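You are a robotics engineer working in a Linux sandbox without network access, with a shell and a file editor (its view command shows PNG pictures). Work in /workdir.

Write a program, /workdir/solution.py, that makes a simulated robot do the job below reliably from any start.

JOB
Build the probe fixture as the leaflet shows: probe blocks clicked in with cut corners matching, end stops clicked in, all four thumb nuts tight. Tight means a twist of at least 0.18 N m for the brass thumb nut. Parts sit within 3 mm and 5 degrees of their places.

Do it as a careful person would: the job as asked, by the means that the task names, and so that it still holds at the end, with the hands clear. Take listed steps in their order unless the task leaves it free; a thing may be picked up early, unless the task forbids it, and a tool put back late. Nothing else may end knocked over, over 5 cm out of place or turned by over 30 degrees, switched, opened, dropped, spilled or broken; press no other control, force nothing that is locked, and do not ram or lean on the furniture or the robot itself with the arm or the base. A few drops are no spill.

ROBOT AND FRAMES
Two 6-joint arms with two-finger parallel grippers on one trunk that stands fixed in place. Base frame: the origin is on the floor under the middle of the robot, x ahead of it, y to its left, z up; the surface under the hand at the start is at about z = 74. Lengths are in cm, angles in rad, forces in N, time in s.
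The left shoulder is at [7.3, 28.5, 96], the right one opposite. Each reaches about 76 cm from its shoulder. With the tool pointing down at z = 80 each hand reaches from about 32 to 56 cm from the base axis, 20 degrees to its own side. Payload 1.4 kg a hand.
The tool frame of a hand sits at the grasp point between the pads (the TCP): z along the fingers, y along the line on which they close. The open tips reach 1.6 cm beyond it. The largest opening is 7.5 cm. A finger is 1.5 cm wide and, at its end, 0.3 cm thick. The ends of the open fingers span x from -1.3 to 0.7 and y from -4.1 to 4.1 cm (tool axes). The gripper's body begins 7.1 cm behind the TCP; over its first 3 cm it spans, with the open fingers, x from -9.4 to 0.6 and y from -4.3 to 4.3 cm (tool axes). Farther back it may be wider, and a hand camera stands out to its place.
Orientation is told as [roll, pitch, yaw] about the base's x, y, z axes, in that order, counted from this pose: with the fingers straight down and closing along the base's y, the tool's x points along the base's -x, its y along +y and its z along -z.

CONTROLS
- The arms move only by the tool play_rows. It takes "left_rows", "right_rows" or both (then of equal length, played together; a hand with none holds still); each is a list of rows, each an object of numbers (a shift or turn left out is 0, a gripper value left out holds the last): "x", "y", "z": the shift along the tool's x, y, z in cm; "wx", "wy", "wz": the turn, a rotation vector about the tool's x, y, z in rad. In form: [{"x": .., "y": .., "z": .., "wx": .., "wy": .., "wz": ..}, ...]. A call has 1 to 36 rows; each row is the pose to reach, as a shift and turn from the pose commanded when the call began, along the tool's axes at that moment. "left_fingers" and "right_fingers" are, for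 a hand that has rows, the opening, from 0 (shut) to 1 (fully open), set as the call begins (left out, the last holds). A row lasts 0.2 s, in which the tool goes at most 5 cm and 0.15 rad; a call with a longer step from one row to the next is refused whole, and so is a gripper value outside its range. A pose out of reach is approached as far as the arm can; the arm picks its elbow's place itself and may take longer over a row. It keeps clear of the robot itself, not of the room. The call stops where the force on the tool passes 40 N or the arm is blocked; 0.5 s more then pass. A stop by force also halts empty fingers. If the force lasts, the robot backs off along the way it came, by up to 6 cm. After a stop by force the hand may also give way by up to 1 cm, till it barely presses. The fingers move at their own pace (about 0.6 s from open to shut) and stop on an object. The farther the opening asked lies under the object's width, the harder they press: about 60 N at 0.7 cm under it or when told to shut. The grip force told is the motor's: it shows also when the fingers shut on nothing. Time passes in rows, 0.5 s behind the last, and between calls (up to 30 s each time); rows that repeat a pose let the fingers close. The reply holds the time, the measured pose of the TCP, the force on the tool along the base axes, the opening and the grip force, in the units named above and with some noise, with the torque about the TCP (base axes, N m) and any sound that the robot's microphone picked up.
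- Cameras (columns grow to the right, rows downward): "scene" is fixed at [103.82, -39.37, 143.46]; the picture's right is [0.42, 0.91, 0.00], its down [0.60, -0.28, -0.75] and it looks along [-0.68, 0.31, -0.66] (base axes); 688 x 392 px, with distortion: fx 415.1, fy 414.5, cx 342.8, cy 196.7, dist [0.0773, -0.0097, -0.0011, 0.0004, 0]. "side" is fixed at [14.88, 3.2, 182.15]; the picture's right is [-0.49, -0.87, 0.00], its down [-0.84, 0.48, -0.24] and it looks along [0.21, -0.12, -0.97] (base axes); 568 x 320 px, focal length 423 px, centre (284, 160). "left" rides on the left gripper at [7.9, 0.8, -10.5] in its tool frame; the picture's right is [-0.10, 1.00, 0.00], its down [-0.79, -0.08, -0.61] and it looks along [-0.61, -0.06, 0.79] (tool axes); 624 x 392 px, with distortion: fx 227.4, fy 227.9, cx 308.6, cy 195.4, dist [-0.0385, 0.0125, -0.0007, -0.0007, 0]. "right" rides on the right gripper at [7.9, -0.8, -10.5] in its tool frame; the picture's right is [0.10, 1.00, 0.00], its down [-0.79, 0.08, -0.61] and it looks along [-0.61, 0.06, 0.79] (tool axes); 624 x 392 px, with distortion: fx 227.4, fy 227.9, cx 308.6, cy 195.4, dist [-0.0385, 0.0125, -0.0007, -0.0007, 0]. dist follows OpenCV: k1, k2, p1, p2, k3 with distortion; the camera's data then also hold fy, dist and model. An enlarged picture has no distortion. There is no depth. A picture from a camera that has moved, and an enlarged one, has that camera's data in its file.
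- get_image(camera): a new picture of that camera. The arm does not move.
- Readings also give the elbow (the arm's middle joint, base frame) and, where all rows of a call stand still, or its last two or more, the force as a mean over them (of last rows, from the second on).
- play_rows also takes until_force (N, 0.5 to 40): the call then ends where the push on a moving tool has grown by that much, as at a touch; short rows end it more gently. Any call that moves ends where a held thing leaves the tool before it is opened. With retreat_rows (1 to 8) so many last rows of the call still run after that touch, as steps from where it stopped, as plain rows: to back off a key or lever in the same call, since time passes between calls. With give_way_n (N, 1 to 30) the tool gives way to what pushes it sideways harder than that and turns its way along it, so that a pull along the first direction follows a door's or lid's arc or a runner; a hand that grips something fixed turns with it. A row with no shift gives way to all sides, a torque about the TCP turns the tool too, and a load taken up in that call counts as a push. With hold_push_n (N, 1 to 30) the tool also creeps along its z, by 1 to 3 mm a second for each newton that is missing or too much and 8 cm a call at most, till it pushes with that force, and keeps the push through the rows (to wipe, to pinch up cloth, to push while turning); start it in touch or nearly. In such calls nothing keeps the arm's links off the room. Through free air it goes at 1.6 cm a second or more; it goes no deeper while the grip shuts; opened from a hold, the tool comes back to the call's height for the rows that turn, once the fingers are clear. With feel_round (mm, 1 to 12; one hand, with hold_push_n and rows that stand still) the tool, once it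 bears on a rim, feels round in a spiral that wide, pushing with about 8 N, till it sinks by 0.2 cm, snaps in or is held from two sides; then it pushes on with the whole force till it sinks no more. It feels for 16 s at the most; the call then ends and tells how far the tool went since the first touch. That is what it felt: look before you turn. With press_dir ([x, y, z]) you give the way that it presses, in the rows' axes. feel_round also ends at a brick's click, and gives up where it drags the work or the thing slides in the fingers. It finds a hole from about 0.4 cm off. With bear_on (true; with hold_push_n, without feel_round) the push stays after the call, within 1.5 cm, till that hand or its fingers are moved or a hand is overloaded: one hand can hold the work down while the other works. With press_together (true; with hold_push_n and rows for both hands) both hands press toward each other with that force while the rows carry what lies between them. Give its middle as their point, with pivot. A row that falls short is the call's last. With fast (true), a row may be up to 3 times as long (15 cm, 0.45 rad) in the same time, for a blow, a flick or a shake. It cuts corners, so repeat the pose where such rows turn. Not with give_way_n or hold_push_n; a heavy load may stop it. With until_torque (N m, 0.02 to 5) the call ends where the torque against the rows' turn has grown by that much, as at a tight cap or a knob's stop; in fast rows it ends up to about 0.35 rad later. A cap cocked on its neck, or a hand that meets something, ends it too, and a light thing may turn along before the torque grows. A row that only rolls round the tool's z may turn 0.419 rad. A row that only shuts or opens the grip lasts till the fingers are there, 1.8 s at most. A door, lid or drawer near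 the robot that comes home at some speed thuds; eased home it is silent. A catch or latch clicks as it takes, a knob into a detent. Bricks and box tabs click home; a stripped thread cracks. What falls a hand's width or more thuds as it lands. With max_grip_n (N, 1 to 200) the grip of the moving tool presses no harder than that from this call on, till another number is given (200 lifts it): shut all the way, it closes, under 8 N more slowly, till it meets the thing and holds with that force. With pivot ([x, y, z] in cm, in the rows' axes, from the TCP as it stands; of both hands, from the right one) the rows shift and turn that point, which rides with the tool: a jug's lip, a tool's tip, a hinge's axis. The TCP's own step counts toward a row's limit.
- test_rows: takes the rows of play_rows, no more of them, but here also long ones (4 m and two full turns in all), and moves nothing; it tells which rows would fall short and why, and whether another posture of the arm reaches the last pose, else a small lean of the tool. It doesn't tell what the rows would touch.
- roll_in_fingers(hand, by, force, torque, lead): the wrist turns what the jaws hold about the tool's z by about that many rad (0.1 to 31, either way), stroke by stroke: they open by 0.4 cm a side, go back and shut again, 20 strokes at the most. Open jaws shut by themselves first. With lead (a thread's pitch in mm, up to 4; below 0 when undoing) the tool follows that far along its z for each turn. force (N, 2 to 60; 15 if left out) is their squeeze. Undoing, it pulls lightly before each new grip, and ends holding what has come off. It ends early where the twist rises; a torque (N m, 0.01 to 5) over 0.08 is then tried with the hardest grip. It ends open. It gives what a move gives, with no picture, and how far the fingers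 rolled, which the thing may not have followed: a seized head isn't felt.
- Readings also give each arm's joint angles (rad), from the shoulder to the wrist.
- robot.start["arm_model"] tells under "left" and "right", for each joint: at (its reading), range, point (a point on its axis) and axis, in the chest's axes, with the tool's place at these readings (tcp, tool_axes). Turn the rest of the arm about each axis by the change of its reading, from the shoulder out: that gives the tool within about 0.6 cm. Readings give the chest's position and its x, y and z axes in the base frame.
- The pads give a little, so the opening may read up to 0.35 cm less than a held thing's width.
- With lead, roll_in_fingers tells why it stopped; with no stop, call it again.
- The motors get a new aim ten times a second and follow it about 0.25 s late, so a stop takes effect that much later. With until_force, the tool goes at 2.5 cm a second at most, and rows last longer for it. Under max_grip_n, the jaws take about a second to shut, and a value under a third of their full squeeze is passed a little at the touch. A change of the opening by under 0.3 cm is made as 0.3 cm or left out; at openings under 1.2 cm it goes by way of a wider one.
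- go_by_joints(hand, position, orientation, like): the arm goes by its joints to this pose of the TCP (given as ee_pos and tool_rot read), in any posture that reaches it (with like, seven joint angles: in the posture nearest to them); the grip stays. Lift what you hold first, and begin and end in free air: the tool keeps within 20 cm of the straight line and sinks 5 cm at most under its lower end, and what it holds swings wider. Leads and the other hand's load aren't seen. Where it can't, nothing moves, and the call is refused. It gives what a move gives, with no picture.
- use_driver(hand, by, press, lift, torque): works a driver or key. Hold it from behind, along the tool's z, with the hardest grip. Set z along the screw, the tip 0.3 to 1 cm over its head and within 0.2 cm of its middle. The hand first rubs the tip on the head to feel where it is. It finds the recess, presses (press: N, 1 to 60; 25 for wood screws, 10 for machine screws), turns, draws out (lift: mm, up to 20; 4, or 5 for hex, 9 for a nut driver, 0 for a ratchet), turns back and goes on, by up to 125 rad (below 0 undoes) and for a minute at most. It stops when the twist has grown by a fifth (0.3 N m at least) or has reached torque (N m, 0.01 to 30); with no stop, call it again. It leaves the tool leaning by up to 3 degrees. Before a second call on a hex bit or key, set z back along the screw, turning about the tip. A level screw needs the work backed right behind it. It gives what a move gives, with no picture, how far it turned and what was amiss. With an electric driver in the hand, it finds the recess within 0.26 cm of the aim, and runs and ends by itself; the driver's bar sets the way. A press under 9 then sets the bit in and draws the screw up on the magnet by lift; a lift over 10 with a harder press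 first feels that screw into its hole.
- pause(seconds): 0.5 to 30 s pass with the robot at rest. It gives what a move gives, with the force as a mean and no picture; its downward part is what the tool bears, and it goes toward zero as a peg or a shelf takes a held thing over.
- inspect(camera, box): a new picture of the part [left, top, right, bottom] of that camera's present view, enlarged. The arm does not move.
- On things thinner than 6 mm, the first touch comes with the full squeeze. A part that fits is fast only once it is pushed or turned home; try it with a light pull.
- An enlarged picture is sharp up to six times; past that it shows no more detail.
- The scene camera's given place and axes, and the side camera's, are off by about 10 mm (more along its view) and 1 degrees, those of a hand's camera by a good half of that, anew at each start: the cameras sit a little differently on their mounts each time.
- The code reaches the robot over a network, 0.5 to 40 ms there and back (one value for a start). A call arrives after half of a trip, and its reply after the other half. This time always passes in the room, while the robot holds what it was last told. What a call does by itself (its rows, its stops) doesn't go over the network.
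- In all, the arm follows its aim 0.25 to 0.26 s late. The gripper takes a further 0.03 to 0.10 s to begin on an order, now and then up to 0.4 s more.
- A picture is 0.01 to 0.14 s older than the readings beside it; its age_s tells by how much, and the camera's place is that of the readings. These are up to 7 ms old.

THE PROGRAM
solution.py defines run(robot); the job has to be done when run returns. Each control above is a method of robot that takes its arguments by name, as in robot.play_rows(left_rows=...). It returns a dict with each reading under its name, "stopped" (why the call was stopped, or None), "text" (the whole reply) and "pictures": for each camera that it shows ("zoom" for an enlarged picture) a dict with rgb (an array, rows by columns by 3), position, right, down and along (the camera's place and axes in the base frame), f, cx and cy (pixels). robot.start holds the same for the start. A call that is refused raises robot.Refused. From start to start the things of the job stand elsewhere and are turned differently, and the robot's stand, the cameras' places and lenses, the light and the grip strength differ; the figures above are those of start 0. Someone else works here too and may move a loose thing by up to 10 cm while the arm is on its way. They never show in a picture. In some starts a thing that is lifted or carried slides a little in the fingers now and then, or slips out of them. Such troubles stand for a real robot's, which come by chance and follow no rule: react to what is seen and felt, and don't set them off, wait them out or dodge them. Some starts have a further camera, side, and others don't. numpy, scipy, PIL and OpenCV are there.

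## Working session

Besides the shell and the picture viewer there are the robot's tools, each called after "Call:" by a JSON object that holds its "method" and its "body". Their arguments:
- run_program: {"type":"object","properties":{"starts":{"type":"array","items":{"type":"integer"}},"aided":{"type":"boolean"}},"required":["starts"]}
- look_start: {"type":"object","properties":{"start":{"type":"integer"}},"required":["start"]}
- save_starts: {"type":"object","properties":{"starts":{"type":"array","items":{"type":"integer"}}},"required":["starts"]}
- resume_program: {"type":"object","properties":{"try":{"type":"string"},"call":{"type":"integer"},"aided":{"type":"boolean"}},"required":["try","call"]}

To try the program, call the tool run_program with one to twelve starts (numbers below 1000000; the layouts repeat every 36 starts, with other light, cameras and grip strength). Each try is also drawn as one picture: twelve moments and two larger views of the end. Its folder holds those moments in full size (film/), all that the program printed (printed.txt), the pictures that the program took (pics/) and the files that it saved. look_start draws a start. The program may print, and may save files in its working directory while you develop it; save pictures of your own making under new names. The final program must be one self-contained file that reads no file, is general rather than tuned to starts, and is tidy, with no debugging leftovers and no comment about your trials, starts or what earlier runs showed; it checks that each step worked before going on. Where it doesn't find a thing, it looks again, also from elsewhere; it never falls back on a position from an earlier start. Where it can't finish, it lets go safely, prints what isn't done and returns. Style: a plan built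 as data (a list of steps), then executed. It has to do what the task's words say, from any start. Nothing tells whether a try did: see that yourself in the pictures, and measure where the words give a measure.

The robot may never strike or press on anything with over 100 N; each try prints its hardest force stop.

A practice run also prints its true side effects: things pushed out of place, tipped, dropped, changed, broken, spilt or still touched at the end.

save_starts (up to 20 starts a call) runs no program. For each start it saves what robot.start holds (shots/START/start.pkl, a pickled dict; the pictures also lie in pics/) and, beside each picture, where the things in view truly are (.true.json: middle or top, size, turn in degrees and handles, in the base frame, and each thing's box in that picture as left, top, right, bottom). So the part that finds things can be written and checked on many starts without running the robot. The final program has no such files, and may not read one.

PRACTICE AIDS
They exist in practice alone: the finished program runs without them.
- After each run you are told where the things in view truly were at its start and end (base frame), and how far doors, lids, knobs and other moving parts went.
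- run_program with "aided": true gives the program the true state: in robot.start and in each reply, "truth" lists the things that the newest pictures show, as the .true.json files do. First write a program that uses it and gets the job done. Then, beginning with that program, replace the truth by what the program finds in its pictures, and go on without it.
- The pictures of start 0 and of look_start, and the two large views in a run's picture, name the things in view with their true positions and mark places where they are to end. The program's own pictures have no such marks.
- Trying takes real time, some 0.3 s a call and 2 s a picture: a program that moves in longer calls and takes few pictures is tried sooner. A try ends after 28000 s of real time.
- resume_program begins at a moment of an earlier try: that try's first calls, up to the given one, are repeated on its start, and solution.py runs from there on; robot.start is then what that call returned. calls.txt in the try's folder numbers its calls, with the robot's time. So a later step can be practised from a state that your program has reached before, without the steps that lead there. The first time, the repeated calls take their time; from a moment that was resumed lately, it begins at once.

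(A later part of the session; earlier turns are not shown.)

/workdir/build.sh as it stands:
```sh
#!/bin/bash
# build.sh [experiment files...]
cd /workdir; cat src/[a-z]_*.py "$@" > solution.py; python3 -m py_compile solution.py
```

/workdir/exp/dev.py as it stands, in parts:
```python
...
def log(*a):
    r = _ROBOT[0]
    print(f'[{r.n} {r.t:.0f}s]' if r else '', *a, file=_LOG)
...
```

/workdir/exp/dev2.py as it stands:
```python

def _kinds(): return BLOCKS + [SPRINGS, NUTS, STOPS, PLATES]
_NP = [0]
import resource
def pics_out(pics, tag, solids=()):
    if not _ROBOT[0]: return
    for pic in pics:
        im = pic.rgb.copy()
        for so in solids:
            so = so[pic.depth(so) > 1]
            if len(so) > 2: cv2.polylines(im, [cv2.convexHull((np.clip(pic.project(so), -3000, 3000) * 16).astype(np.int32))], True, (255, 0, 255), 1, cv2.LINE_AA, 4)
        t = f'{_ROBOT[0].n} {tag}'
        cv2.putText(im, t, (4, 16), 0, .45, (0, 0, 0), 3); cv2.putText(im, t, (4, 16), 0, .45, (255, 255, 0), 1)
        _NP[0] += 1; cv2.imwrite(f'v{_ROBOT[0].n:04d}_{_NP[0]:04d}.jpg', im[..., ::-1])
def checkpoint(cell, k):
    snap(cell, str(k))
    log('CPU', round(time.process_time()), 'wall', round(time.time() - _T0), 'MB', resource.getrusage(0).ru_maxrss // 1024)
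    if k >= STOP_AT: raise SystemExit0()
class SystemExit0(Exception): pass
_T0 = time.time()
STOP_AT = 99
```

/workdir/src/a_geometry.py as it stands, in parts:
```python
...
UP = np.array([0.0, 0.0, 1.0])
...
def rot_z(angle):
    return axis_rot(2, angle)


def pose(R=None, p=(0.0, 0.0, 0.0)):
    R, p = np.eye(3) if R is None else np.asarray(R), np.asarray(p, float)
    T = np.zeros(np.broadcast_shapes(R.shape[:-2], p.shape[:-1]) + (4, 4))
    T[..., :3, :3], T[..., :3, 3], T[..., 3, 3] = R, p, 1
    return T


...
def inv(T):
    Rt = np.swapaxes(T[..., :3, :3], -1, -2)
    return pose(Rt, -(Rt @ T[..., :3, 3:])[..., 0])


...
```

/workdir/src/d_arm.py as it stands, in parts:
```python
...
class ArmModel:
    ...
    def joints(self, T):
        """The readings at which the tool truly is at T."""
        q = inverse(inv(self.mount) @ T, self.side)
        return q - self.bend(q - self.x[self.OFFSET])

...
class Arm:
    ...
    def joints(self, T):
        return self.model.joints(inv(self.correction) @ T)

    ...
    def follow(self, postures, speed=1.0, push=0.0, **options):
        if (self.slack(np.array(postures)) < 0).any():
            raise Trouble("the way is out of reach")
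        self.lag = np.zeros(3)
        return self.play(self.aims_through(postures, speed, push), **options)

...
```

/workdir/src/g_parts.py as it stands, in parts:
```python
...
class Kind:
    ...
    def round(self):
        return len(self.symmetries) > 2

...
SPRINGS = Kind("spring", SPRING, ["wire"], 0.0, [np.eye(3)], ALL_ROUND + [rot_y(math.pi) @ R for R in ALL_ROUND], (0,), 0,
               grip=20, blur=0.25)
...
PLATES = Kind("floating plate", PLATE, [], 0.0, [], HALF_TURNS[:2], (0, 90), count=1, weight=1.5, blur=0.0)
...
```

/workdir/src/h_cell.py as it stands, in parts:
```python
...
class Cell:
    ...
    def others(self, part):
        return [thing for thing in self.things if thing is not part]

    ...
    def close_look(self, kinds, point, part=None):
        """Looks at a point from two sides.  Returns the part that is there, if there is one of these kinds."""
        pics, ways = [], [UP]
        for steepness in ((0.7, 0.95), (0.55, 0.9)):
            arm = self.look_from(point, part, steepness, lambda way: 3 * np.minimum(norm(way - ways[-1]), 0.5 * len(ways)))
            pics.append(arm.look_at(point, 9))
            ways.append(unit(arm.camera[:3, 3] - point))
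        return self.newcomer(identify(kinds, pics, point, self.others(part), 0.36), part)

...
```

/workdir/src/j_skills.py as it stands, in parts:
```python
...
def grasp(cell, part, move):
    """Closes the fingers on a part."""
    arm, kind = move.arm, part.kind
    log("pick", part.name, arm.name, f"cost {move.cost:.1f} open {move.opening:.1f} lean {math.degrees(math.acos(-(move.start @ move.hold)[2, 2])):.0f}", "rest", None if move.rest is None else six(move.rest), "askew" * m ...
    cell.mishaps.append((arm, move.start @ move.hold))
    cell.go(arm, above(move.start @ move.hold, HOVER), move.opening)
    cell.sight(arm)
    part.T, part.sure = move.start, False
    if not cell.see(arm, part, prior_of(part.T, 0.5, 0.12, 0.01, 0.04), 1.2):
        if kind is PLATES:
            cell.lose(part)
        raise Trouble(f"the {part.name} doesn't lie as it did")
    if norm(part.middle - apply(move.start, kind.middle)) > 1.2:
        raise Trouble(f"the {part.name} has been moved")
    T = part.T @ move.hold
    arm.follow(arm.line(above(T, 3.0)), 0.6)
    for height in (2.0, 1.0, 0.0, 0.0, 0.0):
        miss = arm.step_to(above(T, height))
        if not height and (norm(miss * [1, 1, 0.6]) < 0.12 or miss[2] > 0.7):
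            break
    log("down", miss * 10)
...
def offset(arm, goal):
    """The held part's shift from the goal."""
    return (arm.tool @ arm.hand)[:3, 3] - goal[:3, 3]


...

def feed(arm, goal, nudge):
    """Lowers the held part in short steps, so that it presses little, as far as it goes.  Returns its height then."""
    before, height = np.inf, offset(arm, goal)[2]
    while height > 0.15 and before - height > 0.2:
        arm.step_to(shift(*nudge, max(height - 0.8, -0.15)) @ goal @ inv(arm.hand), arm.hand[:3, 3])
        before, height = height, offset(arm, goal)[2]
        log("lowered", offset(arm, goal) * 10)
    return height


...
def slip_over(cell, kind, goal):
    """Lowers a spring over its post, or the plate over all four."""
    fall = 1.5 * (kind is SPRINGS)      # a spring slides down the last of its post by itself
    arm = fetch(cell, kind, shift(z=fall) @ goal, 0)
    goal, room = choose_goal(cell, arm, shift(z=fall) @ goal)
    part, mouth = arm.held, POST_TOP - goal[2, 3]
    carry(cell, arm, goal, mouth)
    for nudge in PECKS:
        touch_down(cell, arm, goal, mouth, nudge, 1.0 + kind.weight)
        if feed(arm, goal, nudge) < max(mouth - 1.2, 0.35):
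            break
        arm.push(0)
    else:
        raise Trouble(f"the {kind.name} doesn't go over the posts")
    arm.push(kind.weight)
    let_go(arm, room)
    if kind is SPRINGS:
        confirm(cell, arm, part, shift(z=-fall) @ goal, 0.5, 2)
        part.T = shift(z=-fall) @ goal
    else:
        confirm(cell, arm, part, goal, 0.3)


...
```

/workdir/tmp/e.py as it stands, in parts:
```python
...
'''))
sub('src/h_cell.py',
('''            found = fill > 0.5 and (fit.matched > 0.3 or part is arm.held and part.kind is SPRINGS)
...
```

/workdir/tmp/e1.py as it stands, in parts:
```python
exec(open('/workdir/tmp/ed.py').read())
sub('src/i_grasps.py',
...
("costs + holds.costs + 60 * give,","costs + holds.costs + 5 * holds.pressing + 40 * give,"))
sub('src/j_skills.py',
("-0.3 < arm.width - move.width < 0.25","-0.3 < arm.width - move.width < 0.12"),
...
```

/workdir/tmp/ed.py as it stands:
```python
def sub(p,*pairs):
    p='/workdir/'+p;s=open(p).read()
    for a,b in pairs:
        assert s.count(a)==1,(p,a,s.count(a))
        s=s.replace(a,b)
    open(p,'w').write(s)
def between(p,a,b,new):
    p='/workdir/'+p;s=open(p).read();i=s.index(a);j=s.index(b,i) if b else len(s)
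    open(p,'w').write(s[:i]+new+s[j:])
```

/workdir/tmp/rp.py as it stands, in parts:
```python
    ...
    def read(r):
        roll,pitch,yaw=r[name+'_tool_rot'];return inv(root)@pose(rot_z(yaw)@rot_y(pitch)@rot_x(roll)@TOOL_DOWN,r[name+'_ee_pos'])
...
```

```bash
cd /workdir && for x in 116:697 118:576 ; do s=${x%:*}; c=${x#*:}; echo "== $x"; W=150 ./lg 041_start$s $((c-200)) $((c+40)) | grep -E "pick|goal|touched|SLID|TROUBLE|DONE|gripped" | tail -26; done;  for x in 122:1392 ; do s=${x%:*}; c=${x#*:}; echo "== $x"; W=150 ./lg 041_start$s $((c-200)) $((c+70)) | grep -E "pick|goal|touched|SLID|TROUBLE|DONE|gripped" | tail -30; done
```

```text
== 116:697
504 DONE put a spring on the near left post
512 pick spring right cost 11.6 open 3.2 lean 0 rest [-12.3 -47. 0.7 0. 1.57 0.] 
521 gripped 1.31 1.4 [0.18 0.51 -0.7]
539 pick spring right cost 7.6 open 3.2 lean 30 rest None 
548 gripped 1.31 1.4 [0.19 -0.05 -0.13]
550 goal 1.5 [0.25 0.4 0.4] lean 53 slack 0.66
562 touched [0. 0.] [0.41 -0.12 25.9]
572 touched [0. 0.] [0.87 -0.59 25.8]
582 touched [1.3 0.] [2.07 0.98 26.39]
592 touched [-1.3 0.] [0.39 0.51 26.]
602 touched [0. 1.3] [0.98 0.5 26.48]
612 touched [0. -1.3] [2. -0.4 26.05]
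623 touched [1.69 1.69] [1.86 2.54 26.57]
633 touched [-1.69 -1.69] [-1.7 -0.37 26.3]
643 touched [1.69 -1.69] [3.43 -1.87 25.91]
654 touched [-1.69 1.69] [-0.37 2.55 25.9]
664 touched [2.99 0.] [3.72 1.02 25.83]
674 touched [-2.99 0.] [-1.81 -0.59 26.06]
684 touched [0. 2.99] [1.92 2.94 25.81]
695 touched [0. -2.99] [1.43 -2.22 26.13]
697 TROUBLE put a spring on the near right post - the spring doesn't go over the posts
715 pick spring right cost 1.4 open 3.2 lean 0 rest None 
724 gripped 1.31 1.4 [-0.72 -1.3 -2.6]
726 SLID [-1.52 0.08 -3.96 -0.01 -0.17 0.]
727 goal 0.1 [0.21 0.4 0.4] lean 0 slack 0.83
== 118:576
385 DONE put a spring on the far left post
395 TROUBLE put a spring on the far right post - the spring is not where it was
409 pick spring right cost 2.1 open 3.2 lean 22 rest None 
418 gripped 1.34 1.4 [-0.74 -0.88 -1.31]
420 goal 0.4 [0.25 0.4 0.4] lean 23 slack 0.41
432 touched [0. 0.] [-1.47 0.69 25.19]
443 touched [0. 0.] [-0. 1.54 26.51]
453 touched [1.3 0.] [2.56 0.15 25.23]
464 touched [-1.3 0.] [-0.32 0.91 26.01]
475 touched [0. 1.3] [0.12 1.8 26.73]
487 touched [0. -1.3] [-0.3 0.28 26.01]
497 touched [1.69 1.69] [3.39 1.57 25.99]
507 touched [-1.69 -1.69] [-1.19 -0.05 25.75]
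517 touched [1.69 -1.69] [3.62 -0.95 25.79]
528 touched [-1.69 1.69] [-0.67 1.21 25.02]
539 touched [2.99 0.] [4.52 0.01 26.03]
549 touched [-2.99 0.] [-3.98 -1.36 22.67]
562 touched [0. 2.99] [1.12 3.44 25.56]
574 touched [0. -2.99] [0.59 -2.98 26.52]
576 TROUBLE put a spring on the far right post - the spring doesn't go over the posts
594 pick spring right cost 2.1 open 3.2 lean 23 rest None 
603 gripped 1.34 1.4 [-0.32 -0.84 -1.38]
605 SLID [-1.73 0.01 -2.79 -0. 0.05 0.]
606 goal 0.4 [0.23 0.4 0.4] lean 23 slack 0.40
== 122:1392
1207 pick end stop right cost 11.9 open 3.9 lean 7 rest [-14.32 -4.17 0.65 -1.53 -0.41 0.41] 
1216 gripped 2.0 2.1 [-0.3 -0.25 0.29]
1234 pick end stop right cost 9.1 open 3.9 lean 31 rest None 
1243 gripped 2.0 2.1 [0.36 0.3 -0.57]
1245 goal 1.9 [0.4 0.4 0.4] lean 60 slack 0.53
1258 touched [0. 0.] [-0.17 0.75 4.82]
1268 touched [0. 0.] [1.03 0.62 4.51]
1278 touched [1.3 0.] [3.15 -0.08 4.49]
1289 touched [-1.3 0.] [0.12 -0.21 4.84]
1299 touched [0. 1.3] [2.26 0.48 4.59]
1309 touched [0. -1.3] [1.17 -0.6 4.48]
1319 touched [1.69 1.69] [3.34 0.64 5.06]
1329 touched [-1.69 -1.69] [-0.78 -0.83 5.3]
1340 touched [1.69 -1.69] [2.41 -0.96 4.33]
1351 touched [-1.69 1.69] [0.02 2.38 3.96]
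1360 touched [2.99 0.] [4.33 2.09 5.41]
1370 touched [-2.99 0.] [-0.33 -1.2 4.47]
1380 touched [0. 2.99] [2.86 2.11 4.53]
1390 touched [0. -2.99] [1.01 -2.75 4.71]
1392 TROUBLE click in end stop 3 - the end stop doesn't go into its socket
1411 pick end stop right cost 0.7 open 3.1 lean 15 rest None 
1420 gripped 1.22 1.3 [-0.03 0.3 -0.18]
1422 goal 0.2 [0.4 0.4 0.4] lean 15 slack 0.36
1434 touched [0. 0.] [0.06 -1.3 1.97]
1442 DONE click in end stop 3
1450 pick end stop right cost 8.4 open 3.9 lean 30 rest [-9.34 18.91 0.12 -0.22 0.17 -1.3] 
1459 gripped 2.02 2.1 [0.11 -0.6 0.02]
```

```bash
cd /workdir && W=150 ./lg 041_start121 741 1803 | grep -E "pick|touched|lowered" | awk '{print}' | grep -B2 -A1 -E " [0-9]\.[0-9]*\]$" | head -30; W=150 ./lg 041_start121 741 1803 | grep -E "above" | awk 'NR%6==0'
```

```text
893 lowered [5.24 -1.86 14.73]
904 touched [-2.99 0.] [-1.55 -0.94 14.01]
905 lowered [-3.44 -2.08 4.9]
906 lowered [-2.48 -0.42 4.42]
915 touched [0. 2.99] [1.87 -0.24 13.88]
--
1786 lowered [5.37 -2.03 15.24]
1796 touched [-2.99 0.] [-1.31 -2.05 14.84]
1797 lowered [-3.27 -1.83 6.59]
1798 lowered [-2.56 -1.21 0.81]
1803 pick thumb nut right cost 7.8 open 4.4 lean 0 rest [-17. -1. 0. 0. 0. 0.] 
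834 above [0.5 0.54 0.11] [-0.2 -0.6 17.89]
902 above [0.47 0.06 -0.1] [-1.23 -0.54 16.79]
993 above [0.38 0.26 0.15] [-0.74 -0.06 19.97]
1060 above [0.36 0.58 -0.06] [-1.82 1.09 19.8]
1150 above [0.48 0.35 0.02] [-0.49 0.72 19.24]
1215 above [0.72 0.41 0.11] [-1.02 -0.79 17.51]
1280 above [0.95 0.51 -0.09] [-0.53 -2.1 17.49]
1371 above [0.76 0.22 0.18] [-0.16 0.24 19.1]
1436 above [0.67 0.55 0.12] [-3.79 0.77 19.37]
1527 above [0.55 0.48 0.12] [-0.47 0.65 18.43]
1592 above [0.53 0.43 -0.24] [-1.62 2.5 18.78]
1684 above [0.45 0.64 0.09] [0.2 -0.08 19.35]
1750 above [0.52 0.51 0.21] [-2. -0.74 18.66]
```

```bash
cd /workdir && python3 - <<'E'
exec(open('tmp/ed.py').read())
sub('src/j_skills.py',('''def feed(arm, goal, nudge):
''','''def feel_round(arm, goal, mouth, force):
    """Slides the held part in a spiral over the mouth of its place, till it drops.  Returns its sideways shift then."""
    for turns in np.linspace(0.3, 4.3, 56).reshape(7, -1):
        if offset(arm, goal)[2] < mouth - 0.45:
            break
        spiral = pose(p=rot_z(2 * math.pi * turns)[:, :, 0] * 0.11 * turns[:, None] + (mouth - 0.05) * UP)
        arm.follow(arm.joints(spiral @ goal @ inv(arm.hand)), 0.04, force)
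        log("spiral", round(turns[-1], 1), offset(arm, goal) * 10)
    return offset(arm, goal)[:2]


def feed(arm, goal, nudge):
'''),('''        if feed(arm, goal, nudge) < max(mouth - 1.2, 0.35):
''','''        if kind is PLATES:
            nudge = feel_round(arm, goal, mouth, 1.0 + kind.weight)
        if feed(arm, goal, nudge) < mouth / 2:
'''))
sub('src/h_cell.py',("self.others(part), 0.36), part)","self.others(part), 0.28 if SPRINGS in kinds else 0.36), part)"))
E
grep -h "identify spring 2" runs/04[01]*/log.txt runs/037*/log.txt | sed -E 's/.*(m [0-9.]+) (fill [0-9.]+) (score [-0-9.]+) (gap .*)/\1 \2 \3 \4/' | sort | awk '$2<0.37' | head -50; time ./dryall 43 49 47 45 58 48
```

```text
m 0.09 fill 0.24 score -4.4 gap 1.58
m 0.24 fill 0.47 score -7.2 gap 3.33
m 0.28 fill 0.82 score 5.6 gap 0.06
m 0.29 fill 0.80 score 5.3 gap -0.02
m 0.33 fill 0.72 score 4.9 gap -0.22
m 0.33 fill 0.77 score 5.2 gap -0.14
m 0.33 fill 0.80 score 5.4 gap 0.05
m 0.34 fill 0.76 score 5.3 gap -0.10
m 0.35 fill 0.76 score 5.4 gap -0.12
m 0.36 fill 0.77 score 5.5 gap 0.25
m 0.36 fill 0.80 score 5.5 gap 0.25
m 0.36 fill 0.81 score 5.9 gap -0.31
43 (L7) cpu 153
  0 green  [13.5]   
  3 red  [4.3, 0.7]   
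  4 spring  [12.7, 7.4]   
  13 stop  [-15.9, 9.2, 0.5]   
  16 stop  [-17.7, 9.7, 1.0]   
49 (L13) cpu 110
  1 blue  [7.5, 3.1]   
  2 yellow  [-13.7, 3.1]   
  3 red  [8.5] [8.2]  
  5 spring  [-15.6, 2.6]   
  7 spring  [-14.7, 1.4]   
47 (L11) cpu 104
  1 blue  [5.2, 1.0]   
  3 red  [11.0, 6.8] [8.6]  
  7 spring  [-14.0, 1.5]   
45 (L9) cpu 93
  2 yellow  [13.1, 8.9, 2.0]   
  3 red  [7.4] [8.0]  
  5 spring  [8.0]   
58 (L22) cpu 106
  2 yellow  [13.7, 9.1, 2.3]   
48 (L12) cpu 81
  1 blue  [6.4] [7.8]  
  3 red  [8.5] [8.2]  
  4 spring  [9.3]   
  9 nut  [7.2, 2.9]   
real	5m33.808s
user	10m40.593s
sys	0m9.585s
```

```bash
cd /workdir && cat exp/att.py exp/full.py && ./build.sh exp/dev.py exp/dev2.py exp/att.py exp/full.py && rm -rf old/src_042 && cp -r src old/src_042 && df -h /workdir | tail -1
```

```text
ATTEMPTS = 7

_run0 = run
def run(robot):
    robot = dev(robot)
    try: _run0(robot)
    except SystemExit0: pass
    except Exception: print(traceback.format_exc()[-1200:]); log(traceback.format_exc())
/dev/vda        252G   20G   62G  25% /
```

Call:
{"method": "run_program", "body": {"starts": [144,157,159,161,162,163,164,167,168,170,171,172]}}

```text
start 144: the program ran to its end; ended at 2082 s after 1251 calls; force stops 0; side effects: none; picture: runs/042_start144/film.png
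truly, at the start (base frame, cm): white floating plate middle [39.6, 25.0, 75.3], turned -63.0 degrees; steel spring middle [62.4, -28.6, 75.3], turned -47.0 degrees; steel spring middle [34.8, -46.9, 75.3], turned -90.0 degrees; steel spring middle [27.0, -29.8, 75.3], turned -58.0 degrees; steel spring middle [29.6, -7.1, 75.3], turned 8.0 degrees; red probe block middle [51.4, -29.9, 76.3], turned -88.0 degrees; yellow probe block middle [26.4, -14.2, 75.5], turned -8.0 degrees; blue probe block middle [51.2, -24.4, 76.3], turned -88.0 degrees; green probe block middle [63.9, -33.4, 75.5], turned -159.0 degrees; brass thumb nut middle [36.3, -17.7, 75.7], turned -98.0 degrees; orange end stop middle [45.3, -19.1, 75.8], turned -88.0 degrees; brass thumb nut middle [35.0, -24.8, 75.7], turned -88.0 degrees; orange end stop middle [45.4, -24.6, 75.8], turned -88.0 degrees; brass thumb nut middle [38.3, -29.9, 75.7], turned -40.0 degrees; orange end stop middle [45.6, -30.1, 75.8], turned -88.0 degrees; brass thumb nut middle [41.3, -50.2, 75.0], turned -41.0 degrees
truly, at the end (base frame, cm): white floating plate middle [45.0, -2.0, 79.7], turned -90.0 degrees; steel spring middle [50.8, -11.3, 77.1], turned -45.0 degrees; steel spring middle [39.3, -11.2, 77.1], turned -90.0 degrees; steel spring middle [39.4, 7.2, 77.1], turned 49.0 degrees; steel spring middle [50.9, 7.1, 77.1], turned 66.0 degrees; red probe block middle [48.4, -0.1, 77.4], turned -91.0 degrees; yellow probe block middle [48.3, -4.0, 77.4], turned -90.0 degrees; blue probe block middle [41.8, -0.1, 77.4], turned -90.0 degrees; green probe block middle [41.7, -4.0, 77.4], turned -91.0 degrees; brass thumb nut middle [50.9, 7.1, 80.0], turned 106.0 degrees; orange end stop middle [41.7, -7.3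, 80.1], turned -90.0 degrees; brass thumb nut middle [50.8, -11.3, 80.0], turned 84.0 degrees; orange end stop middle [41.7, 3.3, 80.1], turned -90.0 degrees; brass thumb nut middle [39.3, 7.2, 80.0], turned -180.0 degrees; orange end stop middle [48.3, -7.3, 80.1], turned -90.0 degrees; brass thumb nut middle [39.2, -11.2, 80.0], turned 127.0 degrees
The probe fixture is built.

start 157: the program ran to its end; ended at 2638 s after 1651 calls; force stops 0; side effects: none; picture: runs/042_start157/film.png
truly, at the start (base frame, cm): white floating plate middle [49.7, 34.3, 75.3], turned -77.0 degrees; steel spring middle [74.9, -41.6, 75.3], turned -13.0 degrees; steel spring middle [74.6, -29.9, 75.3], turned -134.0 degrees; steel spring middle [44.1, -20.3, 76.0], turned -145.0 degrees; steel spring middle [72.7, -36.5, 75.3], turned -164.0 degrees; red probe block middle [61.0, -32.3, 76.3], turned -90.0 degrees; yellow probe block middle [65.0, -18.7, 76.0], turned 146.0 degrees; blue probe block middle [64.0, -26.6, 76.2], turned 69.0 degrees; green probe block middle [43.8, -43.4, 75.5], turned -52.0 degrees; brass thumb nut middle [36.0, -23.1, 75.0], turned -150.0 degrees; orange end stop middle [55.2, -21.3, 75.8], turned -90.0 degrees; brass thumb nut middle [47.1, -26.1, 75.7], turned -168.0 degrees; orange end stop middle [55.2, -26.8, 75.8], turned -90.0 degrees; brass thumb nut middle [49.8, -32.2, 75.7], turned 96.0 degrees; orange end stop middle [55.2, -32.3, 75.8], turned -90.0 degrees; brass thumb nut middle [36.0, -34.0, 75.0], turned -108.0 degrees
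truly, at the end (base frame, cm): white floating plate middle [55.0, -2.0, 79.7], turned -90.0 degrees; steel spring middle [49.2, -11.3, 77.1], turned 69.0 degrees; steel spring middle [60.8, -11.3, 77.1], turned -149.0 degrees; steel spring middle [60.8, 7.1, 77.1], turned -97.0 degrees; steel spring middle [49.2, 7.2, 77.1], turned -75.0 degrees; red probe block middle [58.3, 0.0, 77.4], turned -90.0 degrees; yellow probe block middle [58.3, -3.9, 77.4], turned -90.0 degrees; blue probe block middle [51.7, 0.0, 77.4], turned -90.0 degrees; green probe block middle [51.7, -3.9, 77.4], turned -90.0 degrees; brass thumb nut middle [49.2, 7.2, 80.0], turned 1.0 degrees; orange end stop middle [58.4, 3.3, 80.1], turned -91.0 degrees; brass thumb nut middle [60.8, 7.2, 80.0], turned -63.0 degrees; orange end stop middle [58.3, -7.3, 80.1], turned -90.0 degrees; brass thumb nut middle [60.8, -11.2, 80.0], turned -167.0 degrees; orange end stop middle [51.8, 3.3, 80.1], turned -90.0 degrees; brass thumb nut middle [49.2, -11.2, 80.0], turned -26.0 degrees
The probe fixture is built.

start 159: the program ran to its end; ended at 3173 s after 2130 calls; force stops 0; side effects: none; picture: runs/042_start159/film.png
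truly, at the start (base frame, cm): white floating plate middle [42.0, 44.5, 75.3], turned -79.0 degrees; steel spring middle [64.6, -26.0, 75.3], turned -167.0 degrees; steel spring middle [31.8, -6.2, 75.3], turned -134.0 degrees; steel spring middle [36.8, 11.8, 75.3], turned -20.0 degrees; steel spring middle [29.9, -0.6, 75.3], turned -79.0 degrees; red probe block middle [56.0, -17.3, 76.3], turned -90.0 degrees; yellow probe block middle [36.6, 7.3, 75.5], turned -90.0 degrees; blue probe block middle [56.0, -11.8, 76.3], turned -90.0 degrees; green probe block middle [38.0, -30.4, 75.5], turned 126.0 degrees; brass thumb nut middle [36.5, 26.0, 75.0], turned 26.0 degrees; orange end stop middle [50.2, -6.3, 75.8], turned -90.0 degrees; brass thumb nut middle [39.8, -11.8, 75.7], turned -90.0 degrees; orange end stop middle [50.2, -11.8, 75.8], turned -90.0 degrees; brass thumb nut middle [39.8, -17.3, 75.7], turned -90.0 degrees; orange end stop middle [50.2, -17.3, 75.8], turned -90.0 degrees; brass thumb nut middle [30.0, -13.7, 75.0], turned 16.0 degrees
truly, at the end (base frame, cm): white floating plate middle [49.9, 13.0, 79.7], turned -90.0 degrees; steel spring middle [44.2, 22.1, 77.1], turned -157.0 degrees; steel spring middle [55.8, 3.7, 77.1], turned -130.0 degrees; steel spring middle [55.9, 22.2, 77.1], turned 58.0 degrees; steel spring middle [44.1, 3.8, 77.1], turned -45.0 degrees; red probe block middle [53.3, 14.9, 77.4], turned -90.0 degrees; yellow probe block middle [53.3, 11.0, 77.4], turned -90.0 degrees; blue probe block middle [46.7, 15.0, 77.4], turned -90.0 degrees; green probe block middle [46.7, 11.1, 77.4], turned -91.0 degrees; brass thumb nut middle [44.2, 22.2, 80.0], turned 125.0 degrees; orange end stop middle [46.6, 7.7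, 80.1], turned -90.0 degrees; brass thumb nut middle [55.8, 3.8, 80.0], turned -38.0 degrees; orange end stop middle [53.2, 7.7, 80.1], turned -89.0 degrees; brass thumb nut middle [44.2, 3.8, 80.0], turned 38.0 degrees; orange end stop middle [46.6, 18.3, 80.1], turned -90.0 degrees; brass thumb nut middle [55.8, 22.2, 80.0], turned -37.0 degrees
The probe fixture is built.

start 161: the program ran to its end; ended at 2430 s after 1486 calls; force stops 0; side effects: none; picture: runs/042_start161/film.png
truly, at the start (base frame, cm): white floating plate middle [46.2, 36.5, 75.3], turned -47.0 degrees; steel spring middle [65.4, -20.5, 75.3], turned -30.0 degrees; steel spring middle [32.1, 11.0, 75.3], turned -98.0 degrees; steel spring middle [32.3, -4.3, 75.3], turned 65.0 degrees; steel spring middle [34.4, -15.9, 75.3], turned -117.0 degrees; red probe block middle [56.0, -22.3, 76.3], turned -90.0 degrees; yellow probe block middle [49.2, -6.4, 75.8], turned -106.0 degrees; blue probe block middle [56.0, -16.8, 76.3], turned -90.0 degrees; green probe block middle [41.6, -34.5, 75.5], turned 159.0 degrees; brass thumb nut middle [39.8, -11.3, 75.7], turned -90.0 degrees; orange end stop middle [50.2, -11.3, 75.8], turned -90.0 degrees; brass thumb nut middle [39.8, -16.8, 75.7], turned -90.0 degrees; orange end stop middle [50.2, -16.8, 75.8], turned -90.0 degrees; brass thumb nut middle [39.8, -22.3, 75.7], turned -90.0 degrees; orange end stop middle [50.2, -22.3, 75.8], turned -90.0 degrees; brass thumb nut middle [72.6, -29.4, 75.0], turned -172.0 degrees
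truly, at the end (base frame, cm): white floating plate middle [50.0, 8.0, 79.7], turned 90.0 degrees; steel spring middle [55.8, -1.3, 77.1], turned 2.0 degrees; steel spring middle [55.7, 17.1, 77.1], turned -9.0 degrees; steel spring middle [44.1, 17.1, 77.1], turned 76.0 degrees; steel spring middle [44.3, -1.2, 77.1], turned -167.0 degrees; red probe block middle [53.3, 9.9, 77.4], turned -90.0 degrees; yellow probe block middle [53.3, 6.0, 77.4], turned -89.0 degrees; blue probe block middle [46.7, 9.9, 77.4], turned -90.0 degrees; green probe block middle [46.7, 6.0, 77.4], turned -90.0 degrees; brass thumb nut middle [55.7, 17.2, 80.0], turned 53.0 degrees; orange end stop middle [53.2, 13.3, 80.1], turned -90.0 degrees; brass thumb nut middle [55.9, -1.2, 80.0], turned 77.0 degrees; orange end stop middle [46.7, 2.7, 80.1], turned -90.0 degrees; brass thumb nut middle [44.1, 17.1, 80.0], turned 81.0 degrees; orange end stop middle [46.6, 13.3, 80.1], turned -90.0 degrees; brass thumb nut middle [44.3, -1.3, 80.0], turned -7.0 degrees
The probe fixture is built.

start 162: the program ran to its end; ended at 2211 s after 1318 calls; force stops 0; side effects: none; picture: runs/042_start162/film.png
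truly, at the start (base frame, cm): white floating plate middle [32.5, 40.2, 75.3], turned -85.0 degrees; steel spring middle [33.8, 22.1, 75.3], turned -131.0 degrees; steel spring middle [34.7, -34.3, 75.3], turned -13.0 degrees; steel spring middle [29.8, 2.9, 75.3], turned -150.0 degrees; steel spring middle [50.3, -30.1, 75.3], turned 154.0 degrees; red probe block middle [49.0, -17.0, 76.3], turned -91.0 degrees; yellow probe block middle [31.7, 8.0, 75.5], turned 20.0 degrees; blue probe block middle [49.1, -11.5, 76.3], turned -91.0 degrees; green probe block middle [39.3, -32.8, 75.5], turned 166.0 degrees; brass thumb nut middle [29.8, 16.4, 75.0], turned 85.0 degrees; orange end stop middle [43.4, -5.9, 75.8], turned -91.0 degrees; brass thumb nut middle [32.9, -11.2, 75.7], turned -91.0 degrees; orange end stop middle [43.3, -11.4, 75.8], turned -91.0 degrees; brass thumb nut middle [32.8, -16.7, 75.7], turned -91.0 degrees; orange end stop middle [43.2, -16.9, 75.8], turned -91.0 degrees; brass thumb nut middle [26.1, -29.1, 75.0], turned 85.0 degrees
truly, at the end (base frame, cm): white floating plate middle [44.9, 13.1, 79.7], turned -90.0 degrees; steel spring middle [50.7, 22.3, 77.1], turned -106.0 degrees; steel spring middle [50.8, 3.9, 77.1], turned -114.0 degrees; steel spring middle [39.1, 22.3, 77.1], turned -65.0 degrees; red probe block middle [48.3, 15.0, 77.4], turned -90.0 degrees; yellow probe block middle [48.3, 11.1, 77.4], turned -90.0 degrees; blue probe block middle [41.7, 15.0, 77.4], turned -90.0 degrees; green probe block middle [41.7, 11.1, 77.4], turned -90.0 degrees; brass thumb nut middle [50.8, 3.8, 80.0], turned -102.0 degrees; orange end stop middle [41.7, 18.4, 80.1], turned -90.0 degrees; brass thumb nut middle [50.8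, 22.2, 80.0], turned 8.0 degrees; orange end stop middle [48.3, 18.4, 80.1], turned -90.0 degrees; brass thumb nut middle [39.2, 22.3, 80.0], turned 132.0 degrees; orange end stop middle [48.2, 7.8, 80.1], turned -90.0 degrees; brass thumb nut middle [39.2, 3.9, 80.0], turned 173.0 degrees; orange end stop middle [41.6, 7.8, 80.1], turned -90.0 degrees
The probe fixture is built.

start 163: the program ran to its end; ended at 2428 s after 1450 calls; force stops 0; side effects: none; picture: runs/042_start163/film.png
truly, at the start (base frame, cm): white floating plate middle [54.4, 38.2, 75.3], turned 95.0 degrees; steel spring middle [34.7, -10.6, 75.3], turned -108.0 degrees; steel spring middle [38.5, 6.1, 75.3], turned -14.0 degrees; steel spring middle [50.9, -10.8, 74.7], turned 3.0 degrees; steel spring middle [59.8, -43.2, 75.3], turned 69.0 degrees; red probe block middle [56.0, -27.3, 76.3], turned -90.0 degrees; yellow probe block middle [33.9, -1.1, 75.5], turned 77.0 degrees; blue probe block middle [56.0, -21.8, 76.3], turned -90.0 degrees; green probe block middle [42.3, -47.3, 75.5], turned 129.0 degrees; brass thumb nut middle [32.9, 6.8, 75.0], turned 143.0 degrees; orange end stop middle [50.2, -16.3, 75.8], turned -90.0 degrees; brass thumb nut middle [39.8, -21.7, 75.7], turned -90.0 degrees; orange end stop middle [50.2, -21.8, 75.8], turned -90.0 degrees; brass thumb nut middle [44.6, -24.4, 75.7], turned -9.0 degrees; orange end stop middle [50.2, -27.3, 75.8], turned -90.0 degrees; brass thumb nut middle [32.6, -34.5, 75.0], turned 128.0 degrees
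truly, at the end (base frame, cm): white floating plate middle [49.9, 3.0, 79.7], turned -90.0 degrees; steel spring middle [44.3, 12.2, 77.1], turned -105.0 degrees; steel spring middle [55.8, 12.1, 77.1], turned -17.0 degrees; steel spring middle [55.8, -6.1, 77.1], turned -103.0 degrees; steel spring middle [44.1, -6.2, 77.1], turned 112.0 degrees; red probe block middle [53.3, 5.0, 77.4], turned -90.0 degrees; yellow probe block middle [53.3, 1.1, 77.4], turned -90.0 degrees; blue probe block middle [46.7, 5.0, 77.4], turned -90.0 degrees; green probe block middle [46.7, 1.1, 77.4], turned -90.0 degrees; brass thumb nut middle [44.2, 12.2, 80.0], turned -127.0 degrees; orange end stop middle [46.6, -2.3, 80.1], turned -90.0 degrees; brass thumb nut middle [55.8, -6.2, 80.0], turned -35.0 degrees; orange end stop middle [46.6, 8.3, 80.1], turned -90.0 degrees; brass thumb nut middle [55.8, 12.2, 80.0], turned 177.0 degrees; orange end stop middle [53.2, -2.3, 80.1], turned -90.0 degrees; brass thumb nut middle [44.2, -6.2, 80.0], turned -178.0 degrees
The probe fixture is built.

start 164: the program ran to its end; ended at 2361 s after 1459 calls; force stops 0; side effects: none; picture: runs/042_start164/film.png
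truly, at the start (base frame, cm): white floating plate middle [43.9, 28.8, 75.3], turned -113.0 degrees; steel spring middle [60.5, -14.9, 75.3], turned -1.0 degrees; steel spring middle [29.8, -14.0, 75.3], turned 84.0 degrees; steel spring middle [31.2, -6.7, 75.3], turned -21.0 degrees; steel spring middle [36.4, 0.8, 75.3], turned -86.0 degrees; red probe block middle [56.0, -32.3, 76.3], turned -90.0 degrees; yellow probe block middle [41.0, -16.0, 75.5], turned 162.0 degrees; blue probe block middle [56.0, -26.8, 76.3], turned -90.0 degrees; green probe block middle [59.0, -48.8, 75.5], turned 5.0 degrees; brass thumb nut middle [55.1, -16.3, 75.0], turned -7.0 degrees; orange end stop middle [50.2, -21.2, 75.8], turned -90.0 degrees; brass thumb nut middle [44.7, -26.8, 75.7], turned -53.0 degrees; orange end stop middle [50.2, -26.7, 75.8], turned -90.0 degrees; brass thumb nut middle [39.8, -32.2, 75.7], turned -90.0 degrees; orange end stop middle [50.2, -32.2, 75.8], turned -90.0 degrees; brass thumb nut middle [29.5, -36.2, 75.0], turned 13.0 degrees
truly, at the end (base frame, cm): white floating plate middle [50.0, -2.1, 79.7], turned 90.0 degrees; steel spring middle [55.7, -11.2, 77.1], turned 11.0 degrees; steel spring middle [44.2, -11.2, 77.1], turned 35.0 degrees; steel spring middle [44.2, 7.2, 77.1], turned -6.0 degrees; steel spring middle [55.9, 7.2, 77.1], turned 158.0 degrees; red probe block middle [53.3, -0.1, 77.4], turned -90.0 degrees; yellow probe block middle [53.3, -4.0, 77.4], turned -90.0 degrees; blue probe block middle [46.7, -0.1, 77.4], turned -90.0 degrees; green probe block middle [46.7, -4.0, 77.4], turned -90.0 degrees; brass thumb nut middle [55.8, 7.2, 80.0], turned 62.0 degrees; orange end stop middle [53.2, -7.4, 80.1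], turned -89.0 degrees; brass thumb nut middle [55.7, -11.2, 80.0], turned 52.0 degrees; orange end stop middle [53.3, 3.2, 80.1], turned -90.0 degrees; brass thumb nut middle [44.2, 7.2, 80.0], turned 3.0 degrees; orange end stop middle [46.6, -7.3, 80.1], turned -90.0 degrees; brass thumb nut middle [44.1, -11.2, 80.0], turned -176.0 degrees
The probe fixture is built.

start 167: the program ran to its end; ended at 2759 s after 1741 calls; force stops 0; side effects: none; picture: runs/042_start167/film.png
truly, at the start (base frame, cm): white floating plate middle [35.0, 34.7, 75.3], turned -157.0 degrees; steel spring middle [26.7, 9.1, 75.3], turned 22.0 degrees; steel spring middle [42.2, -37.4, 75.3], turned -90.0 degrees; steel spring middle [35.3, -39.5, 75.3], turned 134.0 degrees; steel spring middle [25.7, -14.7, 75.3], turned 133.0 degrees; red probe block middle [48.7, -21.8, 76.3], turned -91.0 degrees; yellow probe block middle [22.4, 6.9, 75.5], turned 111.0 degrees; blue probe block middle [48.7, -16.3, 76.3], turned -91.0 degrees; green probe block middle [32.4, -28.6, 76.2], turned -167.0 degrees; brass thumb nut middle [21.8, 13.0, 75.0], turned 104.0 degrees; orange end stop middle [44.0, -8.1, 75.3], turned 117.0 degrees; brass thumb nut middle [34.6, -14.9, 75.7], turned 170.0 degrees; orange end stop middle [42.9, -16.2, 75.8], turned -91.0 degrees; brass thumb nut middle [30.5, -22.9, 75.7], turned 77.0 degrees; orange end stop middle [42.9, -21.7, 75.8], turned -91.0 degrees; brass thumb nut middle [20.7, -31.7, 75.0], turned -105.0 degrees
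truly, at the end (base frame, cm): white floating plate middle [40.0, 8.1, 79.7], turned 90.0 degrees; steel spring middle [45.7, -1.2, 77.1], turned -94.0 degrees; steel spring middle [45.9, 17.3, 77.1], turned -2.0 degrees; steel spring middle [34.2, -1.0, 77.1], turned 135.0 degrees; steel spring middle [34.2, 17.3, 77.1], turned 168.0 degrees; red probe block middle [43.3, 10.0, 77.4], turned -90.0 degrees; yellow probe block middle [43.3, 6.1, 77.4], turned -90.0 degrees; blue probe block middle [36.7, 10.0, 77.4], turned -90.0 degrees; green probe block middle [36.7, 6.1, 77.4], turned -90.0 degrees; brass thumb nut middle [34.3, 17.3, 80.0], turned -93.0 degrees; orange end stop middle [43.2, 2.8, 80.1], turned -90.0 degrees; brass thumb nut middle [45.9, 17.2, 80.0], turned -46.0 degrees; orange end stop middle [36.6, 2.8, 80.1], turned -90.0 degrees; brass thumb nut middle [45.8, -1.2, 80.0], turned -171.0 degrees; orange end stop middle [36.7, 13.4, 80.1], turned -90.0 degrees; brass thumb nut middle [34.2, -1.1, 80.0], turned 68.0 degrees
The probe fixture is built.

start 168: the program ran to its end; ended at 2111 s after 1270 calls; force stops 0; side effects: none; picture: runs/042_start168/film.png
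truly, at the start (base frame, cm): white floating plate middle [41.6, 37.1, 75.3], turned 38.0 degrees; steel spring middle [53.1, -39.5, 75.3], turned -175.0 degrees; steel spring middle [46.5, -34.9, 75.3], turned 41.0 degrees; steel spring middle [60.8, -25.4, 74.7], turned -90.0 degrees; steel spring middle [30.0, -9.9, 75.3], turned -155.0 degrees; red probe block middle [56.0, -22.3, 76.3], turned -90.0 degrees; yellow probe block middle [37.1, -4.3, 75.5], turned 33.0 degrees; blue probe block middle [56.0, -16.8, 76.3], turned -90.0 degrees; green probe block middle [56.0, -27.8, 76.3], turned -90.0 degrees; brass thumb nut middle [53.1, -6.7, 75.0], turned 93.0 degrees; orange end stop middle [50.2, -11.3, 75.8], turned -90.0 degrees; brass thumb nut middle [39.8, -16.8, 75.7], turned -90.0 degrees; orange end stop middle [50.2, -16.8, 75.8], turned -90.0 degrees; brass thumb nut middle [39.8, -22.3, 75.7], turned -90.0 degrees; orange end stop middle [50.2, -22.3, 75.8], turned -90.0 degrees; brass thumb nut middle [38.1, -36.3, 75.0], turned 180.0 degrees
truly, at the end (base frame, cm): white floating plate middle [49.9, 8.0, 79.7], turned -90.0 degrees; steel spring middle [55.6, -1.3, 77.1], turned -117.0 degrees; steel spring middle [55.8, 17.2, 77.1], turned 73.0 degrees; steel spring middle [44.2, 17.1, 77.1], turned -146.0 degrees; red probe block middle [53.3, 9.9, 77.4], turned -90.0 degrees; yellow probe block middle [53.3, 6.0, 77.4], turned -90.0 degrees; blue probe block middle [46.7, 9.9, 77.4], turned -91.0 degrees; green probe block middle [46.7, 6.0, 77.4], turned -91.0 degrees; brass thumb nut middle [55.8, 17.1, 80.0], turned -87.0 degrees; orange end stop middle [46.6, 2.7, 80.1], turned -91.0 degrees; brass thumb nut middle [55.7, -1.3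, 80.0], turned 44.0 degrees; orange end stop middle [46.7, 13.3, 80.1], turned -90.0 degrees; brass thumb nut middle [44.2, 17.2, 80.0], turned 111.0 degrees; orange end stop middle [53.2, 2.6, 80.1], turned -91.0 degrees; brass thumb nut middle [44.1, -1.2, 80.0], turned -59.0 degrees; orange end stop middle [53.3, 13.2, 80.1], turned -90.0 degrees
The probe fixture is built.

start 170: the program ran to its end; ended at 2267 s after 1314 calls; force stops 0; side effects: none; picture: runs/042_start170/film.png
truly, at the start (base frame, cm): white floating plate middle [43.1, 44.5, 75.3], turned -35.0 degrees; steel spring middle [60.2, -22.1, 75.3], turned -170.0 degrees; steel spring middle [25.7, -3.6, 75.3], turned -94.0 degrees; steel spring middle [25.5, -22.0, 75.3], turned 66.0 degrees; steel spring middle [64.5, -22.4, 75.3], turned -104.0 degrees; red probe block middle [51.8, -22.8, 76.3], turned -87.0 degrees; yellow probe block middle [29.3, 5.5, 75.5], turned 49.0 degrees; blue probe block middle [51.5, -17.4, 76.3], turned -87.0 degrees; green probe block middle [49.6, -34.6, 75.3], turned -16.0 degrees; brass thumb nut middle [31.5, 16.0, 75.0], turned 83.0 degrees; orange end stop middle [45.4, -12.2, 75.8], turned -87.0 degrees; brass thumb nut middle [35.3, -18.2, 75.7], turned -87.0 degrees; orange end stop middle [45.7, -17.7, 75.8], turned -87.0 degrees; brass thumb nut middle [35.6, -23.7, 75.7], turned -87.0 degrees; orange end stop middle [46.0, -23.1, 75.8], turned -87.0 degrees; brass thumb nut middle [41.3, -34.1, 75.3], turned 3.0 degrees
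truly, at the end (base frame, cm): white floating plate middle [45.0, 8.1, 79.7], turned -90.0 degrees; steel spring middle [50.8, -1.1, 77.1], turned -135.0 degrees; steel spring middle [50.9, 17.3, 77.1], turned -83.0 degrees; steel spring middle [39.4, 17.2, 77.1], turned 49.0 degrees; steel spring middle [39.2, -1.1, 77.1], turned -30.0 degrees; red probe block middle [48.4, 9.9, 77.4], turned -90.0 degrees; yellow probe block middle [48.3, 6.0, 77.4], turned -90.0 degrees; blue probe block middle [41.8, 10.0, 77.4], turned -90.0 degrees; green probe block middle [41.7, 6.1, 77.4], turned -90.0 degrees; brass thumb nut middle [50.9, 17.2, 80.0], turned 147.0 degrees; orange end stop middle [41.7, 13.4, 80.1], turned -90.0 degrees; brass thumb nut middle [50.8, -1.2, 80.0], turned 44.0 degrees; orange end stop middle [48.3, 2.8, 80.1], turned -90.0 degrees; brass thumb nut middle [39.3, 17.2, 80.0], turned 113.0 degrees; orange end stop middle [41.7, 2.8, 80.1], turned -90.0 degrees; brass thumb nut middle [39.2, -1.2, 80.0], turned -158.0 degrees
The probe fixture is built.

start 171: the program ran to its end; ended at 1942 s after 1148 calls; force stops 0; side effects: none; picture: runs/042_start171/film.png
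truly, at the start (base frame, cm): white floating plate middle [38.8, 25.6, 75.3], turned 84.0 degrees; steel spring middle [45.9, -16.2, 75.3], turned -100.0 degrees; steel spring middle [31.4, -3.7, 75.3], turned 62.0 degrees; steel spring middle [26.8, -16.0, 75.3], turned 156.0 degrees; steel spring middle [45.8, -46.4, 75.3], turned 80.0 degrees; red probe block middle [51.0, -32.3, 76.3], turned -90.0 degrees; yellow probe block middle [31.9, -11.7, 75.5], turned 96.0 degrees; blue probe block middle [51.0, -26.8, 76.3], turned -90.0 degrees; green probe block middle [51.5, -50.5, 75.5], turned -93.0 degrees; brass thumb nut middle [56.7, -10.3, 75.0], turned -35.0 degrees; orange end stop middle [45.2, -21.3, 75.8], turned -90.0 degrees; brass thumb nut middle [34.8, -26.8, 75.7], turned -90.0 degrees; orange end stop middle [45.2, -26.8, 75.8], turned -90.0 degrees; brass thumb nut middle [40.2, -30.7, 75.7], turned -134.0 degrees; orange end stop middle [45.2, -32.3, 75.8], turned -90.0 degrees; brass thumb nut middle [38.4, -37.6, 75.8], turned -99.0 degrees
truly, at the end (base frame, cm): white floating plate middle [45.0, -1.9, 79.7], turned -90.0 degrees; steel spring middle [50.9, 7.3, 77.1], turned -29.0 degrees; steel spring middle [50.9, -11.2, 77.1], turned -17.0 degrees; steel spring middle [39.2, 7.3, 77.1], turned -102.0 degrees; steel spring middle [39.2, -11.1, 77.1], turned 82.0 degrees; red probe block middle [48.3, 0.0, 77.4], turned -90.0 degrees; yellow probe block middle [48.3, -3.9, 77.4], turned -91.0 degrees; blue probe block middle [41.7, 0.0, 77.4], turned -90.0 degrees; green probe block middle [41.7, -3.9, 77.4], turned -90.0 degrees; brass thumb nut middle [50.9, 7.2, 80.0], turned 32.0 degrees; orange end stop middle [48.2, -7.2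, 80.1], turned -91.0 degrees; brass thumb nut middle [39.3, 7.3, 80.0], turned 95.0 degrees; orange end stop middle [41.6, -7.2, 80.1], turned -90.0 degrees; brass thumb nut middle [50.8, -11.2, 80.0], turned -33.0 degrees; orange end stop middle [41.7, 3.4, 80.1], turned -90.0 degrees; brass thumb nut middle [39.2, -11.1, 80.0], turned 18.0 degrees
The probe fixture is built.

start 172: the program ran to its end; ended at 845 s after 574 calls; force stops 0; side effects: none; picture: runs/042_start172/film.png
truly, at the start (base frame, cm): white floating plate middle [41.9, 46.3, 75.3], turned -177.0 degrees; steel spring middle [38.6, -30.8, 75.3], turned -42.0 degrees; steel spring middle [36.2, -6.5, 76.0], turned -141.0 degrees; steel spring middle [18.6, -5.7, 75.3], turned 163.0 degrees; steel spring middle [65.2, -17.1, 75.3], turned -1.0 degrees; red probe block middle [46.5, -16.5, 76.3], turned -86.0 degrees; yellow probe block middle [25.6, 13.9, 75.5], turned 145.0 degrees; blue probe block middle [46.1, -11.0, 76.3], turned -86.0 degrees; green probe block middle [36.6, -35.4, 75.5], turned 171.0 degrees; brass thumb nut middle [21.1, 1.4, 75.0], turned 70.0 degrees; orange end stop middle [39.9, -6.0, 75.8], turned -86.0 degrees; brass thumb nut middle [29.9, -12.2, 75.7], turned -86.0 degrees; orange end stop middle [40.3, -11.4, 75.8], turned -86.0 degrees; brass thumb nut middle [30.3, -17.7, 75.7], turned -86.0 degrees; orange end stop middle [40.7, -16.9, 75.8], turned -86.0 degrees; brass thumb nut middle [29.7, -26.2, 75.7], turned -146.0 degrees
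truly, at the end (base frame, cm): white floating plate middle [28.0, 71.2, 75.3], turned -91.0 degrees; steel spring middle [36.4, -37.9, 75.3], turned -38.0 degrees; steel spring middle [45.8, 22.2, 77.1], turned -141.0 degrees; steel spring middle [18.6, -5.7, 75.3], turned 163.0 degrees; steel spring middle [45.8, 3.8, 77.1], turned 61.0 degrees; red probe block middle [43.3, 14.9, 77.4], turned -90.0 degrees; yellow probe block middle [43.3, 11.0, 77.4], turned -90.0 degrees; blue probe block middle [36.7, 14.9, 77.4], turned -90.0 degrees; green probe block middle [36.7, 11.0, 77.4], turned -90.0 degrees; brass thumb nut middle [21.1, 1.4, 75.0], turned 70.0 degrees; orange end stop middle [39.9, -6.0, 75.8], turned -86.0 degrees; brass thumb nut middle [29.9, -12.2, 75.7], turned -86.0 degrees; orange end stop middle [40.3, -11.4, 75.8], turned -86.0 degrees; brass thumb nut middle [30.3, -17.7, 75.7], turned -86.0 degrees; orange end stop middle [40.7, -16.9, 75.8], turned -86.0 degrees; brass thumb nut middle [29.7, -26.2, 75.7], turned -146.0 degrees
Gave up: the spring is not where it was. Not done: put a spring on the near left post; put a spring on the near right post; lay the floating plate on the springs; tighten a thumb nut on the far left post; tighten a thumb nut on the far right post; tighten a thumb nut on the near left post; tighten a thumb nut on the near right post; click in end stop 1; click in end stop 2; click in end stop 3; click in end stop 4.
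```

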